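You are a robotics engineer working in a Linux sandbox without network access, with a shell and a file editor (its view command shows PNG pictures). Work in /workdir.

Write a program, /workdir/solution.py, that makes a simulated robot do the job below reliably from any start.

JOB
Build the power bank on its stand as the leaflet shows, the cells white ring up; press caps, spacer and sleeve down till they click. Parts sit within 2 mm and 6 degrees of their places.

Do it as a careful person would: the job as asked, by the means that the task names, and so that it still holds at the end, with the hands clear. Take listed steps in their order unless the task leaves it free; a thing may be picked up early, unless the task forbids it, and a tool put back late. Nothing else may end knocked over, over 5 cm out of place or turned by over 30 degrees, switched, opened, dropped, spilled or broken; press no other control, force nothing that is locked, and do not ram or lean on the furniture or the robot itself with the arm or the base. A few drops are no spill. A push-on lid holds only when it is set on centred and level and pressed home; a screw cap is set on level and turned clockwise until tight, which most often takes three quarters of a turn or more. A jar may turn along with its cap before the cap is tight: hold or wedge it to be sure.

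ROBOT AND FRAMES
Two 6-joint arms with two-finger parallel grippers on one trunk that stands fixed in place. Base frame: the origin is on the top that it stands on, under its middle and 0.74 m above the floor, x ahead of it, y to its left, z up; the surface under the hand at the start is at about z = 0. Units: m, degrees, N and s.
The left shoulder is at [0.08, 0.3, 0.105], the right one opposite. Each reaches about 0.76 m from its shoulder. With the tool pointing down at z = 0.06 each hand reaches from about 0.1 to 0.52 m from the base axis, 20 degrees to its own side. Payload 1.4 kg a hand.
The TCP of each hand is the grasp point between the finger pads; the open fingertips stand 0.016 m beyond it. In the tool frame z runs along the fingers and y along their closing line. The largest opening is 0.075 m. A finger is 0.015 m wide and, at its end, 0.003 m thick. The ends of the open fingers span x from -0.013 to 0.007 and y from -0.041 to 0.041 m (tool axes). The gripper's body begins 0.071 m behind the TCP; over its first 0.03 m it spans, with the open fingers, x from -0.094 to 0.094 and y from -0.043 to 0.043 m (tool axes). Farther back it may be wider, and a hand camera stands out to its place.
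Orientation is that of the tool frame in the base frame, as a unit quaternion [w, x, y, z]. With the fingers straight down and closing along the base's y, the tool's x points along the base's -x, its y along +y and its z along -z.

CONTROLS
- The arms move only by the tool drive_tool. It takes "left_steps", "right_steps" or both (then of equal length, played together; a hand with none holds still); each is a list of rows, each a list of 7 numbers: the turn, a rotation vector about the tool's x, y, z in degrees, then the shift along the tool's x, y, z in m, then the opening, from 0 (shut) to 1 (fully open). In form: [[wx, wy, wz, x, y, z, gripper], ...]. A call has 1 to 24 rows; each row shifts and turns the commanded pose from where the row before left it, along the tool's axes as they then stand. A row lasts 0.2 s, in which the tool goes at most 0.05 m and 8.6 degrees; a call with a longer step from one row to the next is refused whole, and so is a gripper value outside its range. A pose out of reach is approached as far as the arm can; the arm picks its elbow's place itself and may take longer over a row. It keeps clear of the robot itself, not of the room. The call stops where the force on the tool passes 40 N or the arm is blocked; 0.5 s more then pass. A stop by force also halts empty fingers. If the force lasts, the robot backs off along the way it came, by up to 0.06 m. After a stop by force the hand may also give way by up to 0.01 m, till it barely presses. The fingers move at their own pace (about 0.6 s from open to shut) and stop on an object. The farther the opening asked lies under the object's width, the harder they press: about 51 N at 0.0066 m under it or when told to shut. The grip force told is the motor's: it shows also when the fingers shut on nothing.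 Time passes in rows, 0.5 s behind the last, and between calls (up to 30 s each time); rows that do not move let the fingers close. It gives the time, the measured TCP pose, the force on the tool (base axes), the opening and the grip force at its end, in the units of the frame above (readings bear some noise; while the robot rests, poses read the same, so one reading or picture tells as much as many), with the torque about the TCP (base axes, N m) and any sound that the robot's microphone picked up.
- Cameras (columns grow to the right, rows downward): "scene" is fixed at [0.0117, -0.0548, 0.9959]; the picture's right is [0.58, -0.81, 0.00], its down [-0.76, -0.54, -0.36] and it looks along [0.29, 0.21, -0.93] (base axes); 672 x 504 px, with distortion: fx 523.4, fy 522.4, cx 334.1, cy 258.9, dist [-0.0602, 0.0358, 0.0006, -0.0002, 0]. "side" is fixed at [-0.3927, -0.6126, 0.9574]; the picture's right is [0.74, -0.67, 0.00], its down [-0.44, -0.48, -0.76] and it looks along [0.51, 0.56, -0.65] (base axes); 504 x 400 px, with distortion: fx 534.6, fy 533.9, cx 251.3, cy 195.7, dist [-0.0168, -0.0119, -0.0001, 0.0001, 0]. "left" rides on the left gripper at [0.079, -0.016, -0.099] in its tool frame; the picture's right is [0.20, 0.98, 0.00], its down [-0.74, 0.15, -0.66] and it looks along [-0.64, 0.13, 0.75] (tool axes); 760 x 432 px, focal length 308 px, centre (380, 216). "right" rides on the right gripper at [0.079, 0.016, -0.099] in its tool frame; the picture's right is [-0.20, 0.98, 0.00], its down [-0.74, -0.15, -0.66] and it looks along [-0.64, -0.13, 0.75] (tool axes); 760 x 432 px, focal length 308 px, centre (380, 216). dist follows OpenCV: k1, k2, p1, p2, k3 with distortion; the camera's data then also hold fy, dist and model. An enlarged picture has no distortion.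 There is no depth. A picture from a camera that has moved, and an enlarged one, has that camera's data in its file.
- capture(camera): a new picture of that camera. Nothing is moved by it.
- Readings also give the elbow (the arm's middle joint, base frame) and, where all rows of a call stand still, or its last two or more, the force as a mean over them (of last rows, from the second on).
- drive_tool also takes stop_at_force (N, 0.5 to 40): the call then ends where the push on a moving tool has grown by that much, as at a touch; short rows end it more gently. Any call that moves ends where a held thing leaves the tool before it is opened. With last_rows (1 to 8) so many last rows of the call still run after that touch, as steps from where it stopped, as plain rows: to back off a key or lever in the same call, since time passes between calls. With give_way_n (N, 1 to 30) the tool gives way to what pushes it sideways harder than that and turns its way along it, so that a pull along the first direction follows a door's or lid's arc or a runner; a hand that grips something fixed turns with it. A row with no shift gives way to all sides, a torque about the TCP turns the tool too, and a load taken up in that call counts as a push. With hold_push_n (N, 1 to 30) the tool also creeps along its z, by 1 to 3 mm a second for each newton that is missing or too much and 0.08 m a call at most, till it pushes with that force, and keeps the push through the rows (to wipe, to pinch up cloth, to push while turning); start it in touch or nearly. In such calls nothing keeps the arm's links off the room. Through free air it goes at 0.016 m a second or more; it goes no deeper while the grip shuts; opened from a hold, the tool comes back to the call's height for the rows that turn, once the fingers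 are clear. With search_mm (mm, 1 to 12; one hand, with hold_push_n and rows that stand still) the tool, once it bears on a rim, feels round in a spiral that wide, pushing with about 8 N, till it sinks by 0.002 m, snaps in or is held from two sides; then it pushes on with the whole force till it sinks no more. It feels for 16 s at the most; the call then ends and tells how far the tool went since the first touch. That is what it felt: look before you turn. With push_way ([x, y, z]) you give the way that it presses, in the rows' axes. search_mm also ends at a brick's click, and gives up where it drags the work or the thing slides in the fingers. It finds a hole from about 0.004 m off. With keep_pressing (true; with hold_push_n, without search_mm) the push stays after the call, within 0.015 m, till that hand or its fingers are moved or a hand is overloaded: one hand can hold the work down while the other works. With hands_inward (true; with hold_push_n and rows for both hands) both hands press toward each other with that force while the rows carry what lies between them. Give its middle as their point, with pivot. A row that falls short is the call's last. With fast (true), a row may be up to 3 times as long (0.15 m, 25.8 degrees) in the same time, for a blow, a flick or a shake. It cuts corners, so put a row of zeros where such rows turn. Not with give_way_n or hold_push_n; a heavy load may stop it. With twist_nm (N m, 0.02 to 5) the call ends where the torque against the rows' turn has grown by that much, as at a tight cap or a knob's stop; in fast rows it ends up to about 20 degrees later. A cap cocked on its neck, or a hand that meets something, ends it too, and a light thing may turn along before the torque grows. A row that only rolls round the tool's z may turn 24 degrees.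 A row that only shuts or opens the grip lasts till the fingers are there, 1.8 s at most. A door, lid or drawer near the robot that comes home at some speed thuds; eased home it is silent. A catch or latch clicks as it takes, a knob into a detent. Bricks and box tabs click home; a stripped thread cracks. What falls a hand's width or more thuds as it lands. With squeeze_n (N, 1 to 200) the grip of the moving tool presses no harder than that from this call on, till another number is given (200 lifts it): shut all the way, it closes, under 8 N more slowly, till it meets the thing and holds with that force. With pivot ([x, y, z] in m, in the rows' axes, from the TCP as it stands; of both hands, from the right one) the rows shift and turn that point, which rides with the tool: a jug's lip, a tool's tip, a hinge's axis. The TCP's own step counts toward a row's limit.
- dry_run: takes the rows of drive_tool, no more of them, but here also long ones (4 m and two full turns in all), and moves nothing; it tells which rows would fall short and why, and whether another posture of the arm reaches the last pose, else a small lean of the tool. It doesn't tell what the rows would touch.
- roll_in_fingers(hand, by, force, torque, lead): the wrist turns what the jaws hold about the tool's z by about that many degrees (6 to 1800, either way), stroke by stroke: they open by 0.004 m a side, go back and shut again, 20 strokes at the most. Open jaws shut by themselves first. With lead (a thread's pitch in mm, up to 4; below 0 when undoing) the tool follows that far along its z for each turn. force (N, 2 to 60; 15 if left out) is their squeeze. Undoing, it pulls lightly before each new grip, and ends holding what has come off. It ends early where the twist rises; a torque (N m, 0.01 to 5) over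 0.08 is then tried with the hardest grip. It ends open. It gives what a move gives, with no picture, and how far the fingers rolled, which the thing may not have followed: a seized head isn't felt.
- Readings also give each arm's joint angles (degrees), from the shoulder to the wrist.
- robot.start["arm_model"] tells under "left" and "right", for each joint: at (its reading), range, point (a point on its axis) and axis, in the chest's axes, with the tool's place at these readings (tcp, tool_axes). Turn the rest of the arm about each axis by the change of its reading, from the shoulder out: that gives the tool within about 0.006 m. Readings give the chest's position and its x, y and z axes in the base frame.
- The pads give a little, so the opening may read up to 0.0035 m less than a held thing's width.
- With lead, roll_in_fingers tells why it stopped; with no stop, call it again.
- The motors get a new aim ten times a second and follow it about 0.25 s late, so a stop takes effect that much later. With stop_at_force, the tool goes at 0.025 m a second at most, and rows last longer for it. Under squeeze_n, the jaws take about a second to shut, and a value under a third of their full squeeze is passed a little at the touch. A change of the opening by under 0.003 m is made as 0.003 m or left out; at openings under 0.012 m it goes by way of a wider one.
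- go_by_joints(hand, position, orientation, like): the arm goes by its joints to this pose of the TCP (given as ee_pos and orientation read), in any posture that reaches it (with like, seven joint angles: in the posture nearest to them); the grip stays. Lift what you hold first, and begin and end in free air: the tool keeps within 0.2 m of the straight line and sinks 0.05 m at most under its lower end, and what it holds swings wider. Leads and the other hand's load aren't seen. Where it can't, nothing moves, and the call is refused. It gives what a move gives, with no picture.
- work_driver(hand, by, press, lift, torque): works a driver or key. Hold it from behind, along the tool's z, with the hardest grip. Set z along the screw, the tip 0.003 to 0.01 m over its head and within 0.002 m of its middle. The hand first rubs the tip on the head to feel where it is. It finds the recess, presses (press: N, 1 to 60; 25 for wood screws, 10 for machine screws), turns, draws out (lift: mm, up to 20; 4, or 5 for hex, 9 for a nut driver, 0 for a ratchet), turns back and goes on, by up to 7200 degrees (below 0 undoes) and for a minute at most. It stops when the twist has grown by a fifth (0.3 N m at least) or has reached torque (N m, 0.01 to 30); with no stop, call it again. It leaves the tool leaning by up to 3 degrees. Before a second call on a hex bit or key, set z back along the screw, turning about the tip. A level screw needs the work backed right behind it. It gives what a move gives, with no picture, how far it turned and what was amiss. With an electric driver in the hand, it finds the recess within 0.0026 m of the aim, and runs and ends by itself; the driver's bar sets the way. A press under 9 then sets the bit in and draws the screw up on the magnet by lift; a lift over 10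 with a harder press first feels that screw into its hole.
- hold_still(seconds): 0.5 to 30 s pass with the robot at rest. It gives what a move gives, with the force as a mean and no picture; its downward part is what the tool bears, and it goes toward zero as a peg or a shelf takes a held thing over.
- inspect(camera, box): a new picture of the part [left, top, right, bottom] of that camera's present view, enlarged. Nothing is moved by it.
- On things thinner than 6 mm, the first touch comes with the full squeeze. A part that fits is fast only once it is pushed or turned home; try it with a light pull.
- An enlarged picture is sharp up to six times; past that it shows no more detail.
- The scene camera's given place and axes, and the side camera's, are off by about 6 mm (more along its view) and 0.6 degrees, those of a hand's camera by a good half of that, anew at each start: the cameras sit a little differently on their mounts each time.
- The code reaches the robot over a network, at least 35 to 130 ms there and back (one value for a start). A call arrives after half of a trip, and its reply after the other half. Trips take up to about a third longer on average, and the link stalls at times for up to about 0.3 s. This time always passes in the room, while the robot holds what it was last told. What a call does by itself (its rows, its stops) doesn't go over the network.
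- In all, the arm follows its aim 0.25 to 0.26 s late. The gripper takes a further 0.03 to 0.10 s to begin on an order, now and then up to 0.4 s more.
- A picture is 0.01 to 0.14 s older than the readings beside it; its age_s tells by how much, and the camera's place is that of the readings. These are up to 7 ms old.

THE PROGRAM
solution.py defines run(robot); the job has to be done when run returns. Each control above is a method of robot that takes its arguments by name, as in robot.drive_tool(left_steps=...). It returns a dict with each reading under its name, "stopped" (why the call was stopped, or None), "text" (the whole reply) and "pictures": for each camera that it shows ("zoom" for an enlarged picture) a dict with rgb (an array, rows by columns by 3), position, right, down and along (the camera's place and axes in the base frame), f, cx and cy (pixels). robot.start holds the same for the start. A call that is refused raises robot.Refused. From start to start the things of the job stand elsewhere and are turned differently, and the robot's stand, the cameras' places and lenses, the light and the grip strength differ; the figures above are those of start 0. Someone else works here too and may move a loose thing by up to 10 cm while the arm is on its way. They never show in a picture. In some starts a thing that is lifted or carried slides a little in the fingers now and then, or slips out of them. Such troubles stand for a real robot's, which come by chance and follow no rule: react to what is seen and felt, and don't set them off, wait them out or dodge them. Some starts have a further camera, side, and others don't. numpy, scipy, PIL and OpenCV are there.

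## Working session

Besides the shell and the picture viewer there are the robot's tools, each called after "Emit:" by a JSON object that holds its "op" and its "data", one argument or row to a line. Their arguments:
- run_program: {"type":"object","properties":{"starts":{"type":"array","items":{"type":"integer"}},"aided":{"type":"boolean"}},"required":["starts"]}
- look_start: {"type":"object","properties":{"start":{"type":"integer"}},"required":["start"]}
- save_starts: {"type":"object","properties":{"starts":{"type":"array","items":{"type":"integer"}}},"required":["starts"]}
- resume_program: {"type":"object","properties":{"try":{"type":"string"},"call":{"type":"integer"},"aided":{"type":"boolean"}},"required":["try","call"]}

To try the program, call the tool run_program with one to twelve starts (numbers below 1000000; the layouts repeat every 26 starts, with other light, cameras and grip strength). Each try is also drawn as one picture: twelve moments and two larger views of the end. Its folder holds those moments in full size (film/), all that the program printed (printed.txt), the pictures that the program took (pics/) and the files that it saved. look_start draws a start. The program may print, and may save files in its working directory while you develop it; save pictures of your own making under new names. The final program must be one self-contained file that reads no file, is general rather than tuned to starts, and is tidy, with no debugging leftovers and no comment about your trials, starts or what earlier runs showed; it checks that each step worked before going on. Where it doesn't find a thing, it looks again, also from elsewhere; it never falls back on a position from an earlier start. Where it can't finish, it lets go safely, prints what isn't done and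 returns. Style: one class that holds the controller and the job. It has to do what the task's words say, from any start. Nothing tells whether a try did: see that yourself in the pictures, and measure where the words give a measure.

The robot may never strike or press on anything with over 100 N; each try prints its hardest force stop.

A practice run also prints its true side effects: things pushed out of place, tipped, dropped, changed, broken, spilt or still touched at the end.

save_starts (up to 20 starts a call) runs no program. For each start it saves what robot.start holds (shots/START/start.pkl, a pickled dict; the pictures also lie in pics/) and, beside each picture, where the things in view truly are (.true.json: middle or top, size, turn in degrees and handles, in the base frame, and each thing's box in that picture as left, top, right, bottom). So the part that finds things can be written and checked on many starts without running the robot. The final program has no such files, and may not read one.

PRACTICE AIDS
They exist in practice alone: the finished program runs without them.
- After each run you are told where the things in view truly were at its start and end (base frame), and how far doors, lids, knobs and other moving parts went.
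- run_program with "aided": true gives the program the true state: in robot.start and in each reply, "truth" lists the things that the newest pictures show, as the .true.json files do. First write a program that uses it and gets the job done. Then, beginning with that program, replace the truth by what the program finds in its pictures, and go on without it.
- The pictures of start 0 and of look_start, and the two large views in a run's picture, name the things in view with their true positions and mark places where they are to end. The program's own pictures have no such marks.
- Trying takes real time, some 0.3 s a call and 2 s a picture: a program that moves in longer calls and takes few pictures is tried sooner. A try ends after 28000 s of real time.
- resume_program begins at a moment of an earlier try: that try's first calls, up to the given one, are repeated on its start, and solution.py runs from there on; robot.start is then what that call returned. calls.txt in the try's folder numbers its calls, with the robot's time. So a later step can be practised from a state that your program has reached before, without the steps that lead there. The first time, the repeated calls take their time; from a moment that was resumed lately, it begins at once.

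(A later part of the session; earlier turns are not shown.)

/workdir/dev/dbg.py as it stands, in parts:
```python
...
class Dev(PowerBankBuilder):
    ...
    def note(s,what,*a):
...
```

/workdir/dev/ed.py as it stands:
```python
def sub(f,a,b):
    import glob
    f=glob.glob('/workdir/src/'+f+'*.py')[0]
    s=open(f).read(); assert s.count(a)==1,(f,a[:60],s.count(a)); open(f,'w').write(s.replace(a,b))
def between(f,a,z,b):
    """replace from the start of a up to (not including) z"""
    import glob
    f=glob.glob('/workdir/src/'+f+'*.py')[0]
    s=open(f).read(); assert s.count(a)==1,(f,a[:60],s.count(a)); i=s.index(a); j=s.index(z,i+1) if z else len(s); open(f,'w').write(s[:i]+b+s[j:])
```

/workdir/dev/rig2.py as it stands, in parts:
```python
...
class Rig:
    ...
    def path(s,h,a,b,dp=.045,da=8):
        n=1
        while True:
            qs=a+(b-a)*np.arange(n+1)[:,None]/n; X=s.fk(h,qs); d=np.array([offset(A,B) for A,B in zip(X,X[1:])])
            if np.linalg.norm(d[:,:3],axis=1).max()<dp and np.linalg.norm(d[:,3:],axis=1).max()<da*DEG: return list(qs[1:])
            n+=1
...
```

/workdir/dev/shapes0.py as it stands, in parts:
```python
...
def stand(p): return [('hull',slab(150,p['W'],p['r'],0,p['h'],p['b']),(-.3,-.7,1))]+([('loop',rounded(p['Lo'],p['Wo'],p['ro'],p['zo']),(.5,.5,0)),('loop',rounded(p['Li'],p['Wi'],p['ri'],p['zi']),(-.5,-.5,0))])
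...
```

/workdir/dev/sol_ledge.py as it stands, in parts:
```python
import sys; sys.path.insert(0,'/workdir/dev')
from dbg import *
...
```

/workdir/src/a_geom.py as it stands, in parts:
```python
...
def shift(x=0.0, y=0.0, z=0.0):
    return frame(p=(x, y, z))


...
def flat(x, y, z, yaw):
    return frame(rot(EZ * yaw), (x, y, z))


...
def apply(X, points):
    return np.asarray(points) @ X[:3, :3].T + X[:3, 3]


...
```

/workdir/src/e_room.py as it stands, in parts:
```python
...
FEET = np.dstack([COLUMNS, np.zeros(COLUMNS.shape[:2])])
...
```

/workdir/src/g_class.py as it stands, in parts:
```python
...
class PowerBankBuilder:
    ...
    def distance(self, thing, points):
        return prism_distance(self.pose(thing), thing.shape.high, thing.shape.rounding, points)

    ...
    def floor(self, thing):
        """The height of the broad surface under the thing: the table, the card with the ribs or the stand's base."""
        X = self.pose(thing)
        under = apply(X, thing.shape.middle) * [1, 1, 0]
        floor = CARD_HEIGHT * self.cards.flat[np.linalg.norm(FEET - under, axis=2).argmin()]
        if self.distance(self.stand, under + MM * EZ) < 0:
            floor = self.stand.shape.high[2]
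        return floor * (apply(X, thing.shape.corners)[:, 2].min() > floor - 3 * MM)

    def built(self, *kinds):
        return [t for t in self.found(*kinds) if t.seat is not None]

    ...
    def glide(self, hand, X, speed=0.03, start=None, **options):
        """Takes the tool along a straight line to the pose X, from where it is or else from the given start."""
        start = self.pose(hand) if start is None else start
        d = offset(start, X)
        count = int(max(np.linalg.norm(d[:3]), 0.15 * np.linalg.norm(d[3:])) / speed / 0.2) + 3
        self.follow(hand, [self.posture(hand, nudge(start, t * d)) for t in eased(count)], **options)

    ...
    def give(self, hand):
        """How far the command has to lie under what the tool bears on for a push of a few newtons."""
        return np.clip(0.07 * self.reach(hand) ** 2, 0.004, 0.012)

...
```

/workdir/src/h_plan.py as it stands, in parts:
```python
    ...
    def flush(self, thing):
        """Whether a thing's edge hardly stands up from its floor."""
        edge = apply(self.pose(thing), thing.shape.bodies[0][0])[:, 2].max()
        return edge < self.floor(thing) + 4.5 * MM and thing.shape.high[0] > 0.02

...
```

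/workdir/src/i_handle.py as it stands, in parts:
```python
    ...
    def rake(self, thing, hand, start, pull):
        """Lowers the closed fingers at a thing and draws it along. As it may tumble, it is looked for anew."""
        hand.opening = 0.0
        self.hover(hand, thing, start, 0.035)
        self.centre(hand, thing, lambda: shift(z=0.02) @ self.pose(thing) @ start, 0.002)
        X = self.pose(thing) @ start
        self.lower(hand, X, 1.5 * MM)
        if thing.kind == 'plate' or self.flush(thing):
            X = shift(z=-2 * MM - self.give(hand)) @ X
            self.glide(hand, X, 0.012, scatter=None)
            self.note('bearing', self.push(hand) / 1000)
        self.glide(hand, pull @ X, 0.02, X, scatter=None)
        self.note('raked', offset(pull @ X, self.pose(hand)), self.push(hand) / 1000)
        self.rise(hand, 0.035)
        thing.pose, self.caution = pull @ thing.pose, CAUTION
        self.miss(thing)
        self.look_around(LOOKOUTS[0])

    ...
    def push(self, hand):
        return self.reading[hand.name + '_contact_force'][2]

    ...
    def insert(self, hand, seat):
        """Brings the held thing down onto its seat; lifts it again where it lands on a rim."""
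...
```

```bash
cd /workdir && cp -r src /tmp/src_057 && cat > /tmp/e1.py <<'EOF'
import sys; sys.path.insert(0,'/workdir/dev')
from ed import *
sub('i',"""        if thing.kind == 'plate' or self.flush(thing):
            X = shift(z=-2 * MM - self.give(hand)) @ X
            self.glide(hand, X, 0.012, scatter=None)
            self.note('bearing', self.push(hand) / 1000)
        self.glide(hand, pull @ X, 0.02, X, scatter=None)
""","""        if thing.kind == 'plate' or self.flush(thing):
            X = shift(z=-2 * MM - self.give(hand)) @ X
            self.glide(hand, X, 0.012, scatter=None)
            self.note('bearing', self.push(hand) / 1000)
            self.glide(hand, pull @ X, 0.015, X, scatter=None, hold_push_n=4, push_way=(-X[2, :3]).tolist())
            hand.anchored = False
        else:
            self.glide(hand, pull @ X, 0.02, X, scatter=None)
""")
sub('g',"""        floor = CARD_HEIGHT * self.cards.flat[np.linalg.norm(FEET - under, axis=2).argmin()]
""","""        floor = CARD_HEIGHT * self.cards[np.linalg.norm(FEET - under, axis=2) < 0.012].any()
""")
sub('g',"""corners)[:, 2].min() > floor - 3 * MM)""","""corners)[:, 2].min() > floor - 2.5 * MM)""")
EOF
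python3 /tmp/e1.py && grep -n "GRID" src/e_room.py | head -3 && cat dev/dbg.py && cp dev/sol_ledge.py solution.py
```

```text
5:GRID = 6 * MM
7:COLUMNS = np.stack(np.meshgrid(*(np.arange(a, b, GRID) for a, b in BENCH.T), indexing='ij'), -1)
48:    heights[y > y[:, bare.sum(0) > 10].max() - GRID] = np.inf
from lib import *
import lib,os
U=np.array([MM]*3+[DEG]*3)
class Counter:
    def __init__(s,robot,n=0): s._r=robot; s.n=n; s.start=robot.start; s.Refused=robot.Refused; s.last=robot.start; s.truth={}
    def __getattr__(s,k):
        f=getattr(s._r,k)
        def g(**kw):
            s.n+=1; r=f(**kw)
            if r.get('truth'): s.seen=r['truth']
            if 'text' in r and k not in('inspect','capture'):
                t=[l for l in r['text'].split('\n') if not l.startswith(('left_','right_','chest','clock','truth','stops so far')) and 'allow a turn' not in l]
                if any(t): LOG('   TEXT',' | '.join(t)[:300])
            return r
        return g
_log=[None]
def LOG(*a):
    if _log[0] is None: _log[0]=open('log.txt','w')
    print(*a,file=_log[0],flush=True)
def f2(a,n=2): return '['+' '.join(f'{x:.{n}f}' for x in np.ravel(a))+']'
def pack(v): return Record(**{**{k:x for k,x in v.__dict__.items() if k not in('tints','coarse')},'image':cv2.imencode('.jpg',np.clip(v.image*.8,0,255).astype(np.uint8),[1,97,cv2.IMWRITE_JPEG_SAMPLING_FACTOR,cv2.IMWRITE_JPEG_SAMPLING_FACTOR_444])[1]})
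class Dev(PowerBankBuilder):
    keep=True
    def __init__(s,robot):
        super().__init__(Counter(robot)); s.obs=[]
    def note(s,what,*a):
        n=s.robot.n
        if what in('observe','fingers','adopt'):
            view,thing,Z,fit,good=a
            LOG(n,what,thing.kind,getattr(view.camera,'name','kept'),'f%d'%view.f,'OK' if good else 'NO',*(['None'] if fit is None else ['m%.2f s%.2f'%(fit.match,fit.share),f2(offset(Z,fit.pose)/U,1)]))
            if s.keep and view.image.shape[0]<1000:
                if not hasattr(view,'id'):
                    view.id=len(glob.glob('view*.jpg')); cv2.imwrite('view%03d.jpg'%view.id,np.clip(view.image[...,::-1]*.8,0,255).astype(np.uint8),[1,96])
                with open('obs.pkl','ab') as f: pickle.dump(dict(n=n,id=view.id,f=view.f,centre=view.centre,kind=thing.kind,Z=Z,fit=fit,good=good,held=any(thing.parent is h for h in s.hands),built=getattr(thing,'seat',None) is not None,
                    blockers=[(Y,next((k for k in MODELS if MODELS[k] is m),None) or m.bodies[0][0][0,1]*2-.00036,g) for Y,m,g in (s.blockers(view,thing,Z) if what!='fingers' else [])]),f)
        elif what=='closeup':
            if s.keep:
                s.views=[pack(v) for v in a[1]+a[2]+a[3]]; s.extra=(s.things.index(a[0]) if False else [t is a[0] for t in s.things].index(True),a[4],s.true(a[0])); s.snap('close%d'%n); s.views=None
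        elif what=='route': LOG(n,'route',a[0].name,'%.1f'%(a[1]*1e3),f2(np.array(a[2])[:,:3]/DEG,0))
        elif what=='plan':
            l=a[0]; g=s.pose(l.thing)@l.turn@l.grip@l.skew; LOG(n,'PLAN',l.thing.kind,f2(s.pose(l.thing)[:3,3]*1e3,0),'tilt %.0f'%(tilt_of(s.pose(l.thing))/DEG),l.hand.name,'w%.0f'%(l.width*1e3),'skew',f2(rotvec(l.skew[:3,:3])[::2]/DEG,0),'tip',f2(apply(l.grip,EZ*TIP)*1e3,0),'lean %.0f roll %.0f cost %.1f'%(np.arcsin(-g[2,0])/DEG,np.arcsin(g[2,1])/DEG,l.cost),'seat %.0f/%d'%(l.seat[0,3]*1e3,l.seat[0,0]) if l.seat is not None else 'aside')
        elif what=='misfit': LOG(n,what,a[0].kind,f2(a[1]/U,1),'F',f2([s.push(h) for h in s.hands if h.held],1))
        elif what=='done': s.tell(a[0].kind); s.snap('%s%d'%(a[0].kind.replace(' ',''),len(s.built(a[0].kind))))
        else: LOG(n,what,*[x.kind if hasattr(x,'kind') else f2(x/U) if np.shape(x)==(6,) else f2(x*1e3,0) if np.shape(x)==(3,) else '%.2f'%(x*1e3) if isinstance(x,float) else x for x in a])
    def follow(s,hand,goals,scatter=2.,**o):
        r0=hand.read
        try: super().follow(hand,goals,scatter,**o)
        finally: LOG(s.robot.n,'   mv',hand.name[0],len(goals),'t%.0f'%s.reading['clock'],'d',f2((goals[-1]-r0)/DEG,1),'miss',f2((hand.read-goals[-1])/DEG),'F',f2(s.reading[hand.name+'_contact_force'],1))
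    def send(s,hand,aims,**o):
        r0,a0=hand.read,hand.aim
        try: super().send(hand,aims,**o)
        finally:
            if s.keep:
                with open('moves.pkl','ab') as f: pickle.dump(dict(n=s.robot.n,hand=hand.name,r0=r0,a0=a0,aims=np.array(aims),r1=hand.read,held=hand.held and hand.held.kind,F=s.reading[hand.name+'_contact_force'],T=s.reading[hand.name+'_torque'],who=[sys._getframe(k).f_code.co_name for k in (1,2,3,4)],stop=s.reading['stopped'],sag=hand.sag,fr=hand.friction,t=s.reading['clock']),f)
    def search(s,views):
        if not isinstance(s.robot,Record):
            s.views=[pack(v) for v in views]
            s.snap('search%d'%s.robot.n); s.views=None
        return super().search(views)
    def true(s,t):
        T=[u for u in getattr(s.robot,'seen',None) or [] if KIND.get(u['name'])==t.kind]
        if not T or t.pose is None: return None
        c=apply(s.pose(t),t.shape.middle); u=min(T,key=lambda u:np.linalg.norm(c-u['centre']))
        LOG('   TRUTH',t.kind,f2(np.array(u['centre'])*1e3,0),'z',u['foot_top_z'],'yaw',u['yaw'],'tilt',u.get('tilt'),'| est',f2(c*1e3,0),'yaw %.0f tilt %.0f'%(yaw_of(s.pose(t))/DEG,tilt_of(s.pose(t))/DEG)); return u
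    def identify(s,t,*a):
        r=super().identify(t,*a); LOG(s.robot.n,'IDENT',r); s.true(t); return r
    def tell(s,*kinds):
        T=getattr(s.robot,'seen',None)
        if not T: return
        st=[t for t in T if 'stand' in t['name']]
        if st: s.tstand=st[0]
        S=inv(flat(*s.tstand['centre'][:2],0,s.tstand['yaw']*DEG))
        for t in T:
            c=apply(S,t['centre'])
            if KIND.get(t['name']) in kinds and np.linalg.norm(c[:2])<.07: LOG('   TRUE',KIND[t['name']],f2(c*1e3,1),t['foot_top_z'],'yaw',(t['yaw']-s.tstand['yaw']+90)%180-90,'tilt',t.get('tilt'))
    def snap(s,tag):
        r=s.robot; s.robot=None; sb=s.__dict__.pop('setbacks',None); s.n=r.n; fl=s.field; s.field=None; rd=s.reading; s.reading={k:v for k,v in rd.items() if k!='pictures'}
        pickle.dump(s.__dict__,open(f'state_{tag}.pkl','wb')); s.robot=r; s.setbacks=sb; s.field=fl; s.reading=rd; LOG('SNAP',tag,r.n)
    @classmethod
    def load(c,robot,path):
        s=c.__new__(c); s.__dict__=pickle.load(open(path,'rb')); s.robot=Counter(robot,s.n) if robot else Record(n=0)
        s.setbacks=(Trouble,np.linalg.LinAlgError)+((robot.Refused,) if robot else ())
        for t in s.things:
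            t.shape=MODELS[t.kind]; t.part=PARTS[t.kind]
            if not hasattr(t,'seat'): t.seat=np.eye(4) if t.kind=='stand' else None if not t.built else min((x@F for x in t.part.seats for F in FLIPS),key=lambda X:np.abs(X-t.pose).sum())
        if not any(t.kind=='holder' for t in s.things): s.things.insert(7,s.new_node('holder',None,None,np.eye(6),shape=MODELS['holder'],part=PARTS['holder'],seat=None,last=None))
        s.__dict__.setdefault('ribs',[]); s.__dict__.setdefault('bins',np.zeros(COLUMNS.shape[:2],bool)); s.__dict__.setdefault('clicks',0); s.__dict__.setdefault('troubles',np.zeros(16,int)); s.__dict__.setdefault('caution',.004); s.__dict__.setdefault('failures',[]); s.__dict__.setdefault('attempt',None); s.__dict__.setdefault('cards',np.zeros(COLUMNS.shape[:2],bool))
        for t in s.things: t.__dict__.setdefault('last',None); t.__dict__.setdefault('tried',[]); t.__dict__.setdefault('strayed',False)
        for h in s.hands:
            h.__dict__.setdefault('anchored',True)
            if not hasattr(h,'lag_cov'): h.lag_cov=np.tile(np.diag([0.3 * DEG, 0.15 * DEG]) ** 2, (6, 1, 1))
        for v in getattr(s,'views',None) or []: v.image=cv2.imdecode(v.image,1).astype(np.float32)/.8
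        if not robot: s.keep=False
        elif 'left_joint angles' in robot.start:
            old=s.reading; s.reading=robot.start
            d=max(np.abs(s.joints(h.name)-h.read).max()/DEG+100*abs(s.width(h)-old[h.name+'_width'])*5 for h in s.hands); LOG('LOAD diff %.2f'%d)
            assert d<2,'replay diverged %.1f'%d
            s.take_reading(robot.start)
        else: s.reading=dict(s.reading)
        return s

class Dropper(Dev):
    """opens the fingers somewhere on a carry"""
    chance=0.; rng=np.random.default_rng()
    def send(s,hand,aims,**o):
        who=[sys._getframe(k).f_code.co_name for k in (1,2,3,4) ]
        if hand.held and s.chance and ('rise' in who or 'travel' in who) and s.rng.random()<(s.chance*.25 if 'rise' in who else s.chance):
            k=s.rng.integers(min(3,len(aims)-1),len(aims)); rows=[]; keep=hand.opening; s.chance=0
            X=forward(hand.base,np.array([hand.aim]+list(aims[:k+2])))
            for j,(A,B) in enumerate(zip(X,X[1:])):
                d=offset(A,B); rows.append([*(d[3:]/DEG).tolist(),*d[:3].tolist(),(keep if j<k-1 else s.width(hand)+.005)/.075])
            for f in range(0,len(rows),24): s.take_reading(s.robot.drive_tool(**{hand.name+'_steps':rows[f:f+24]}))
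            hand.aim=aims[:k+2][-1]; hand.opening=s.width(hand); LOG(s.robot.n,'INJECT',who[2:],k,len(aims),s.reading['text'].count('thud'))
            s.lose(hand); raise Trouble('injected drop')
        return super().send(hand,aims,**o)
    only=None
    def loose(s,part): return [s.only] if s.only is not None else super().loose(part)

class Camp(Dev):
    """full build in which the fingers open by chance on a carry"""
    p=.3; where=None; rng=np.random.default_rng(); last_drop=None
    def take(s,hand,thing,*a):
        super().take(hand,thing,*a)
        p=s.p*(.5 if thing.kind=='cell' else 1)*(.3 if s.last_drop is thing else 1)
        s.where=s.rng.choice(['rise','travel','align'],p=[.2,.55,.25]) if s.rng.random()<p else None
    def send(s,hand,aims,**o):
        who=[sys._getframe(k).f_code.co_name for k in (1,2,3,4)]
        if hand.held and s.where in who and (s.where!='rise' or 'pick' in who):
            k=s.rng.integers(min(3,len(aims)-1),len(aims)); rows=[]; keep=hand.opening; s.where=None; s.last_drop=hand.held
            X=forward(hand.base,np.array([hand.aim]+list(aims[:k+2])))
            for j,(A,B) in enumerate(zip(X,X[1:])):
                d=offset(A,B); rows.append([*(d[3:]/DEG).tolist(),*d[:3].tolist(),(keep if j<k-1 else s.width(hand)+.004)/.075])
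            for f in range(0,len(rows),24):
                s.take_reading(s.robot.drive_tool(**{hand.name+'_steps':rows[f:f+24]}))
                if s.reading['stopped']: break
            hand.aim=aims[:k+2][-1]
            if s.reading['stopped']: hand.aim,hand.anchored=hand.read,False
            hand.opening=s.width(hand); LOG(s.robot.n,'INJECT',hand.held.kind,who[2:],k,len(aims))
            s.reading=dict(s.reading,text='left the tool'); s.lose(hand); raise Trouble('injected drop')
        return super().send(hand,aims,**o)
    def build(s):
        s.snap('survey'); s.troubles+=6; super().build()
```

Emit:
{"op": "run_program", "data": {
  "starts": [107,122],
  "aided": true
}}

```text
start 107: the program ran to its end; ended at 2015 s after 1262 calls; force stops 0; side effects: none; picture: runs/058_start107/film.png
truly, at the start (base frame, m): steel assembly stand middle [0.344, 0.017, 0.009], turned 171.0 degrees; copper contact plate middle [0.31, 0.269, 0.015], turned -64.0 degrees; purple round cell middle [0.209, -0.342, 0.033], turned 149.0 degrees; purple round cell middle [0.22, -0.251, 0.033], turned -8.0 degrees; purple round cell middle [0.238, -0.086, 0.033], turned 64.0 degrees; purple round cell middle [0.517, -0.208, 0.033], turned 88.0 degrees; purple round cell middle [0.46, -0.06, 0.033], turned 162.0 degrees; red cell bridge middle [0.254, 0.128, 0.008], turned 10.0 degrees; green charger board middle [0.41, 0.319, 0.018], turned -64.0 degrees; black foot cap middle [0.259, 0.244, 0.018], turned -64.0 degrees; white cell spacer middle [0.114, 0.006, 0.011], turned 109.0 degrees; blue metal sleeve middle [0.421, -0.2, 0.043], turned -84.0 degrees; grey top cap middle [0.128, -0.16, 0.004], turned -98.0 degrees; orange dust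 cap middle [0.408, -0.288, 0.005], turned 164.0 degrees; orange dust cap middle [0.235, 0.036, 0.005], turned -135.0 degrees; long parts board middle [0.335, 0.282, 0.007], turned -64.0 degrees
truly, at the end (base frame, m): steel assembly stand middle [0.344, 0.017, 0.009], turned 171.0 degrees; copper contact plate middle [0.19, 0.2, 0.002], turned -64.0 degrees; purple round cell middle [0.209, -0.342, 0.033], turned 149.0 degrees; purple round cell middle [0.22, -0.251, 0.033], turned -8.0 degrees; purple round cell middle [0.238, -0.086, 0.033], turned 64.0 degrees; purple round cell middle [0.517, -0.208, 0.033], turned 88.0 degrees; purple round cell middle [0.46, -0.06, 0.033], turned 162.0 degrees; red cell bridge middle [0.254, 0.128, 0.008], turned 10.0 degrees; green charger board middle [0.412, 0.319, 0.018], turned -63.0 degrees; black foot cap middle [0.344, 0.017, 0.019], turned -10.0 degrees; white cell spacer middle [0.114, 0.006, 0.011], turned 109.0 degrees; blue metal sleeve middle [0.421, -0.2, 0.043], turned -84.0 degrees; grey top cap middle [0.128, -0.16, 0.004], turned -98.0 degrees; orange dust cap middle [0.408, -0.288, 0.005], turned 164.0 degrees; orange dust cap middle [0.235, 0.036, 0.005], turned -135.0 degrees; long parts board middle [0.338, 0.282, 0.007], turned -63.0 degrees
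fetched plate 0
fetched plate 0
fetched plate 0
the left fingers have landed on something
the plate was not gripped well
the left fingers have landed on something
the right arm was stopped: out of reach
the plate was not gripped well
the plate was not gripped well
the right arm was stopped: out of reach

start 122: the program ran to its end; ended at 626 s after 401 calls; force stops 0; side effects: none; picture: runs/058_start122/film.png
truly, at the start (base frame, m): steel assembly stand middle [0.363, 0.243, 0.009], turned -59.0 degrees; copper contact plate middle [0.194, 0.476, 0.015], turned -103.0 degrees; purple round cell middle [0.433, 0.385, 0.033], turned -172.0 degrees; purple round cell middle [0.213, -0.026, 0.033], turned 63.0 degrees; purple round cell middle [0.228, 0.132, 0.033], turned 165.0 degrees; purple round cell middle [0.464, 0.233, 0.033], turned 106.0 degrees; purple round cell middle [0.22, 0.09, 0.033], turned 99.0 degrees; red cell bridge middle [0.28, 0.554, 0.011], turned -103.0 degrees; green charger board middle [0.303, 0.451, 0.018], turned -103.0 degrees; black foot cap middle [0.139, 0.488, 0.018], turned -103.0 degrees; white cell spacer middle [0.175, 0.208, 0.011], turned 127.0 degrees; blue metal sleeve middle [0.443, 0.024, 0.015], turned 87.0 degrees; grey top cap middle [0.278, 0.019, 0.004], turned 79.0 degrees; orange dust cap middle [0.199, 0.014, 0.005], turned -64.0 degrees; orange dust cap middle [0.387, -0.1, 0.005], turned -19.0 degrees; teal phone back middle [0.324, -0.29, 0.031], turned -90.0 degrees
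truly, at the end (base frame, m): steel assembly stand middle [0.363, 0.243, 0.009], turned -59.0 degrees; copper contact plate middle [-0.011, 0.513, 0.007], turned -104.0 degrees; purple round cell middle [0.433, 0.385, 0.033], turned -172.0 degrees; purple round cell middle [0.213, -0.026, 0.033], turned 63.0 degrees; purple round cell middle [0.228, 0.132, 0.033], turned 165.0 degrees; purple round cell middle [0.464, 0.233, 0.033], turned 106.0 degrees; purple round cell middle [0.22, 0.09, 0.033], turned 99.0 degrees; red cell bridge middle [0.131, 0.589, 0.011], turned -132.0 degrees; green charger board middle [0.139, 0.487, 0.018], turned -104.0 degrees; black foot cap middle [0.363, 0.243, 0.019], turned 121.0 degrees; white cell spacer middle [0.175, 0.208, 0.011], turned 127.0 degrees; blue metal sleeve middle [0.443, 0.024, 0.015], turned 87.0 degrees; grey top cap middle [0.278, 0.019, 0.004], turned 79.0 degrees; orange dust cap middle [0.199, 0.014, 0.005], turned -64.0 degrees; orange dust cap middle [0.387, -0.1, 0.005], turned -19.0 degrees; long parts board middle [0.054, 0.506, 0.007], turned -104.0 degrees
fetched plate 0
the plate was not gripped well
the plate was not gripped well
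the plate was not gripped well
the left fingers have landed on something
the plate was not gripped well
the plate was not gripped well
the left fingers have landed on something
```

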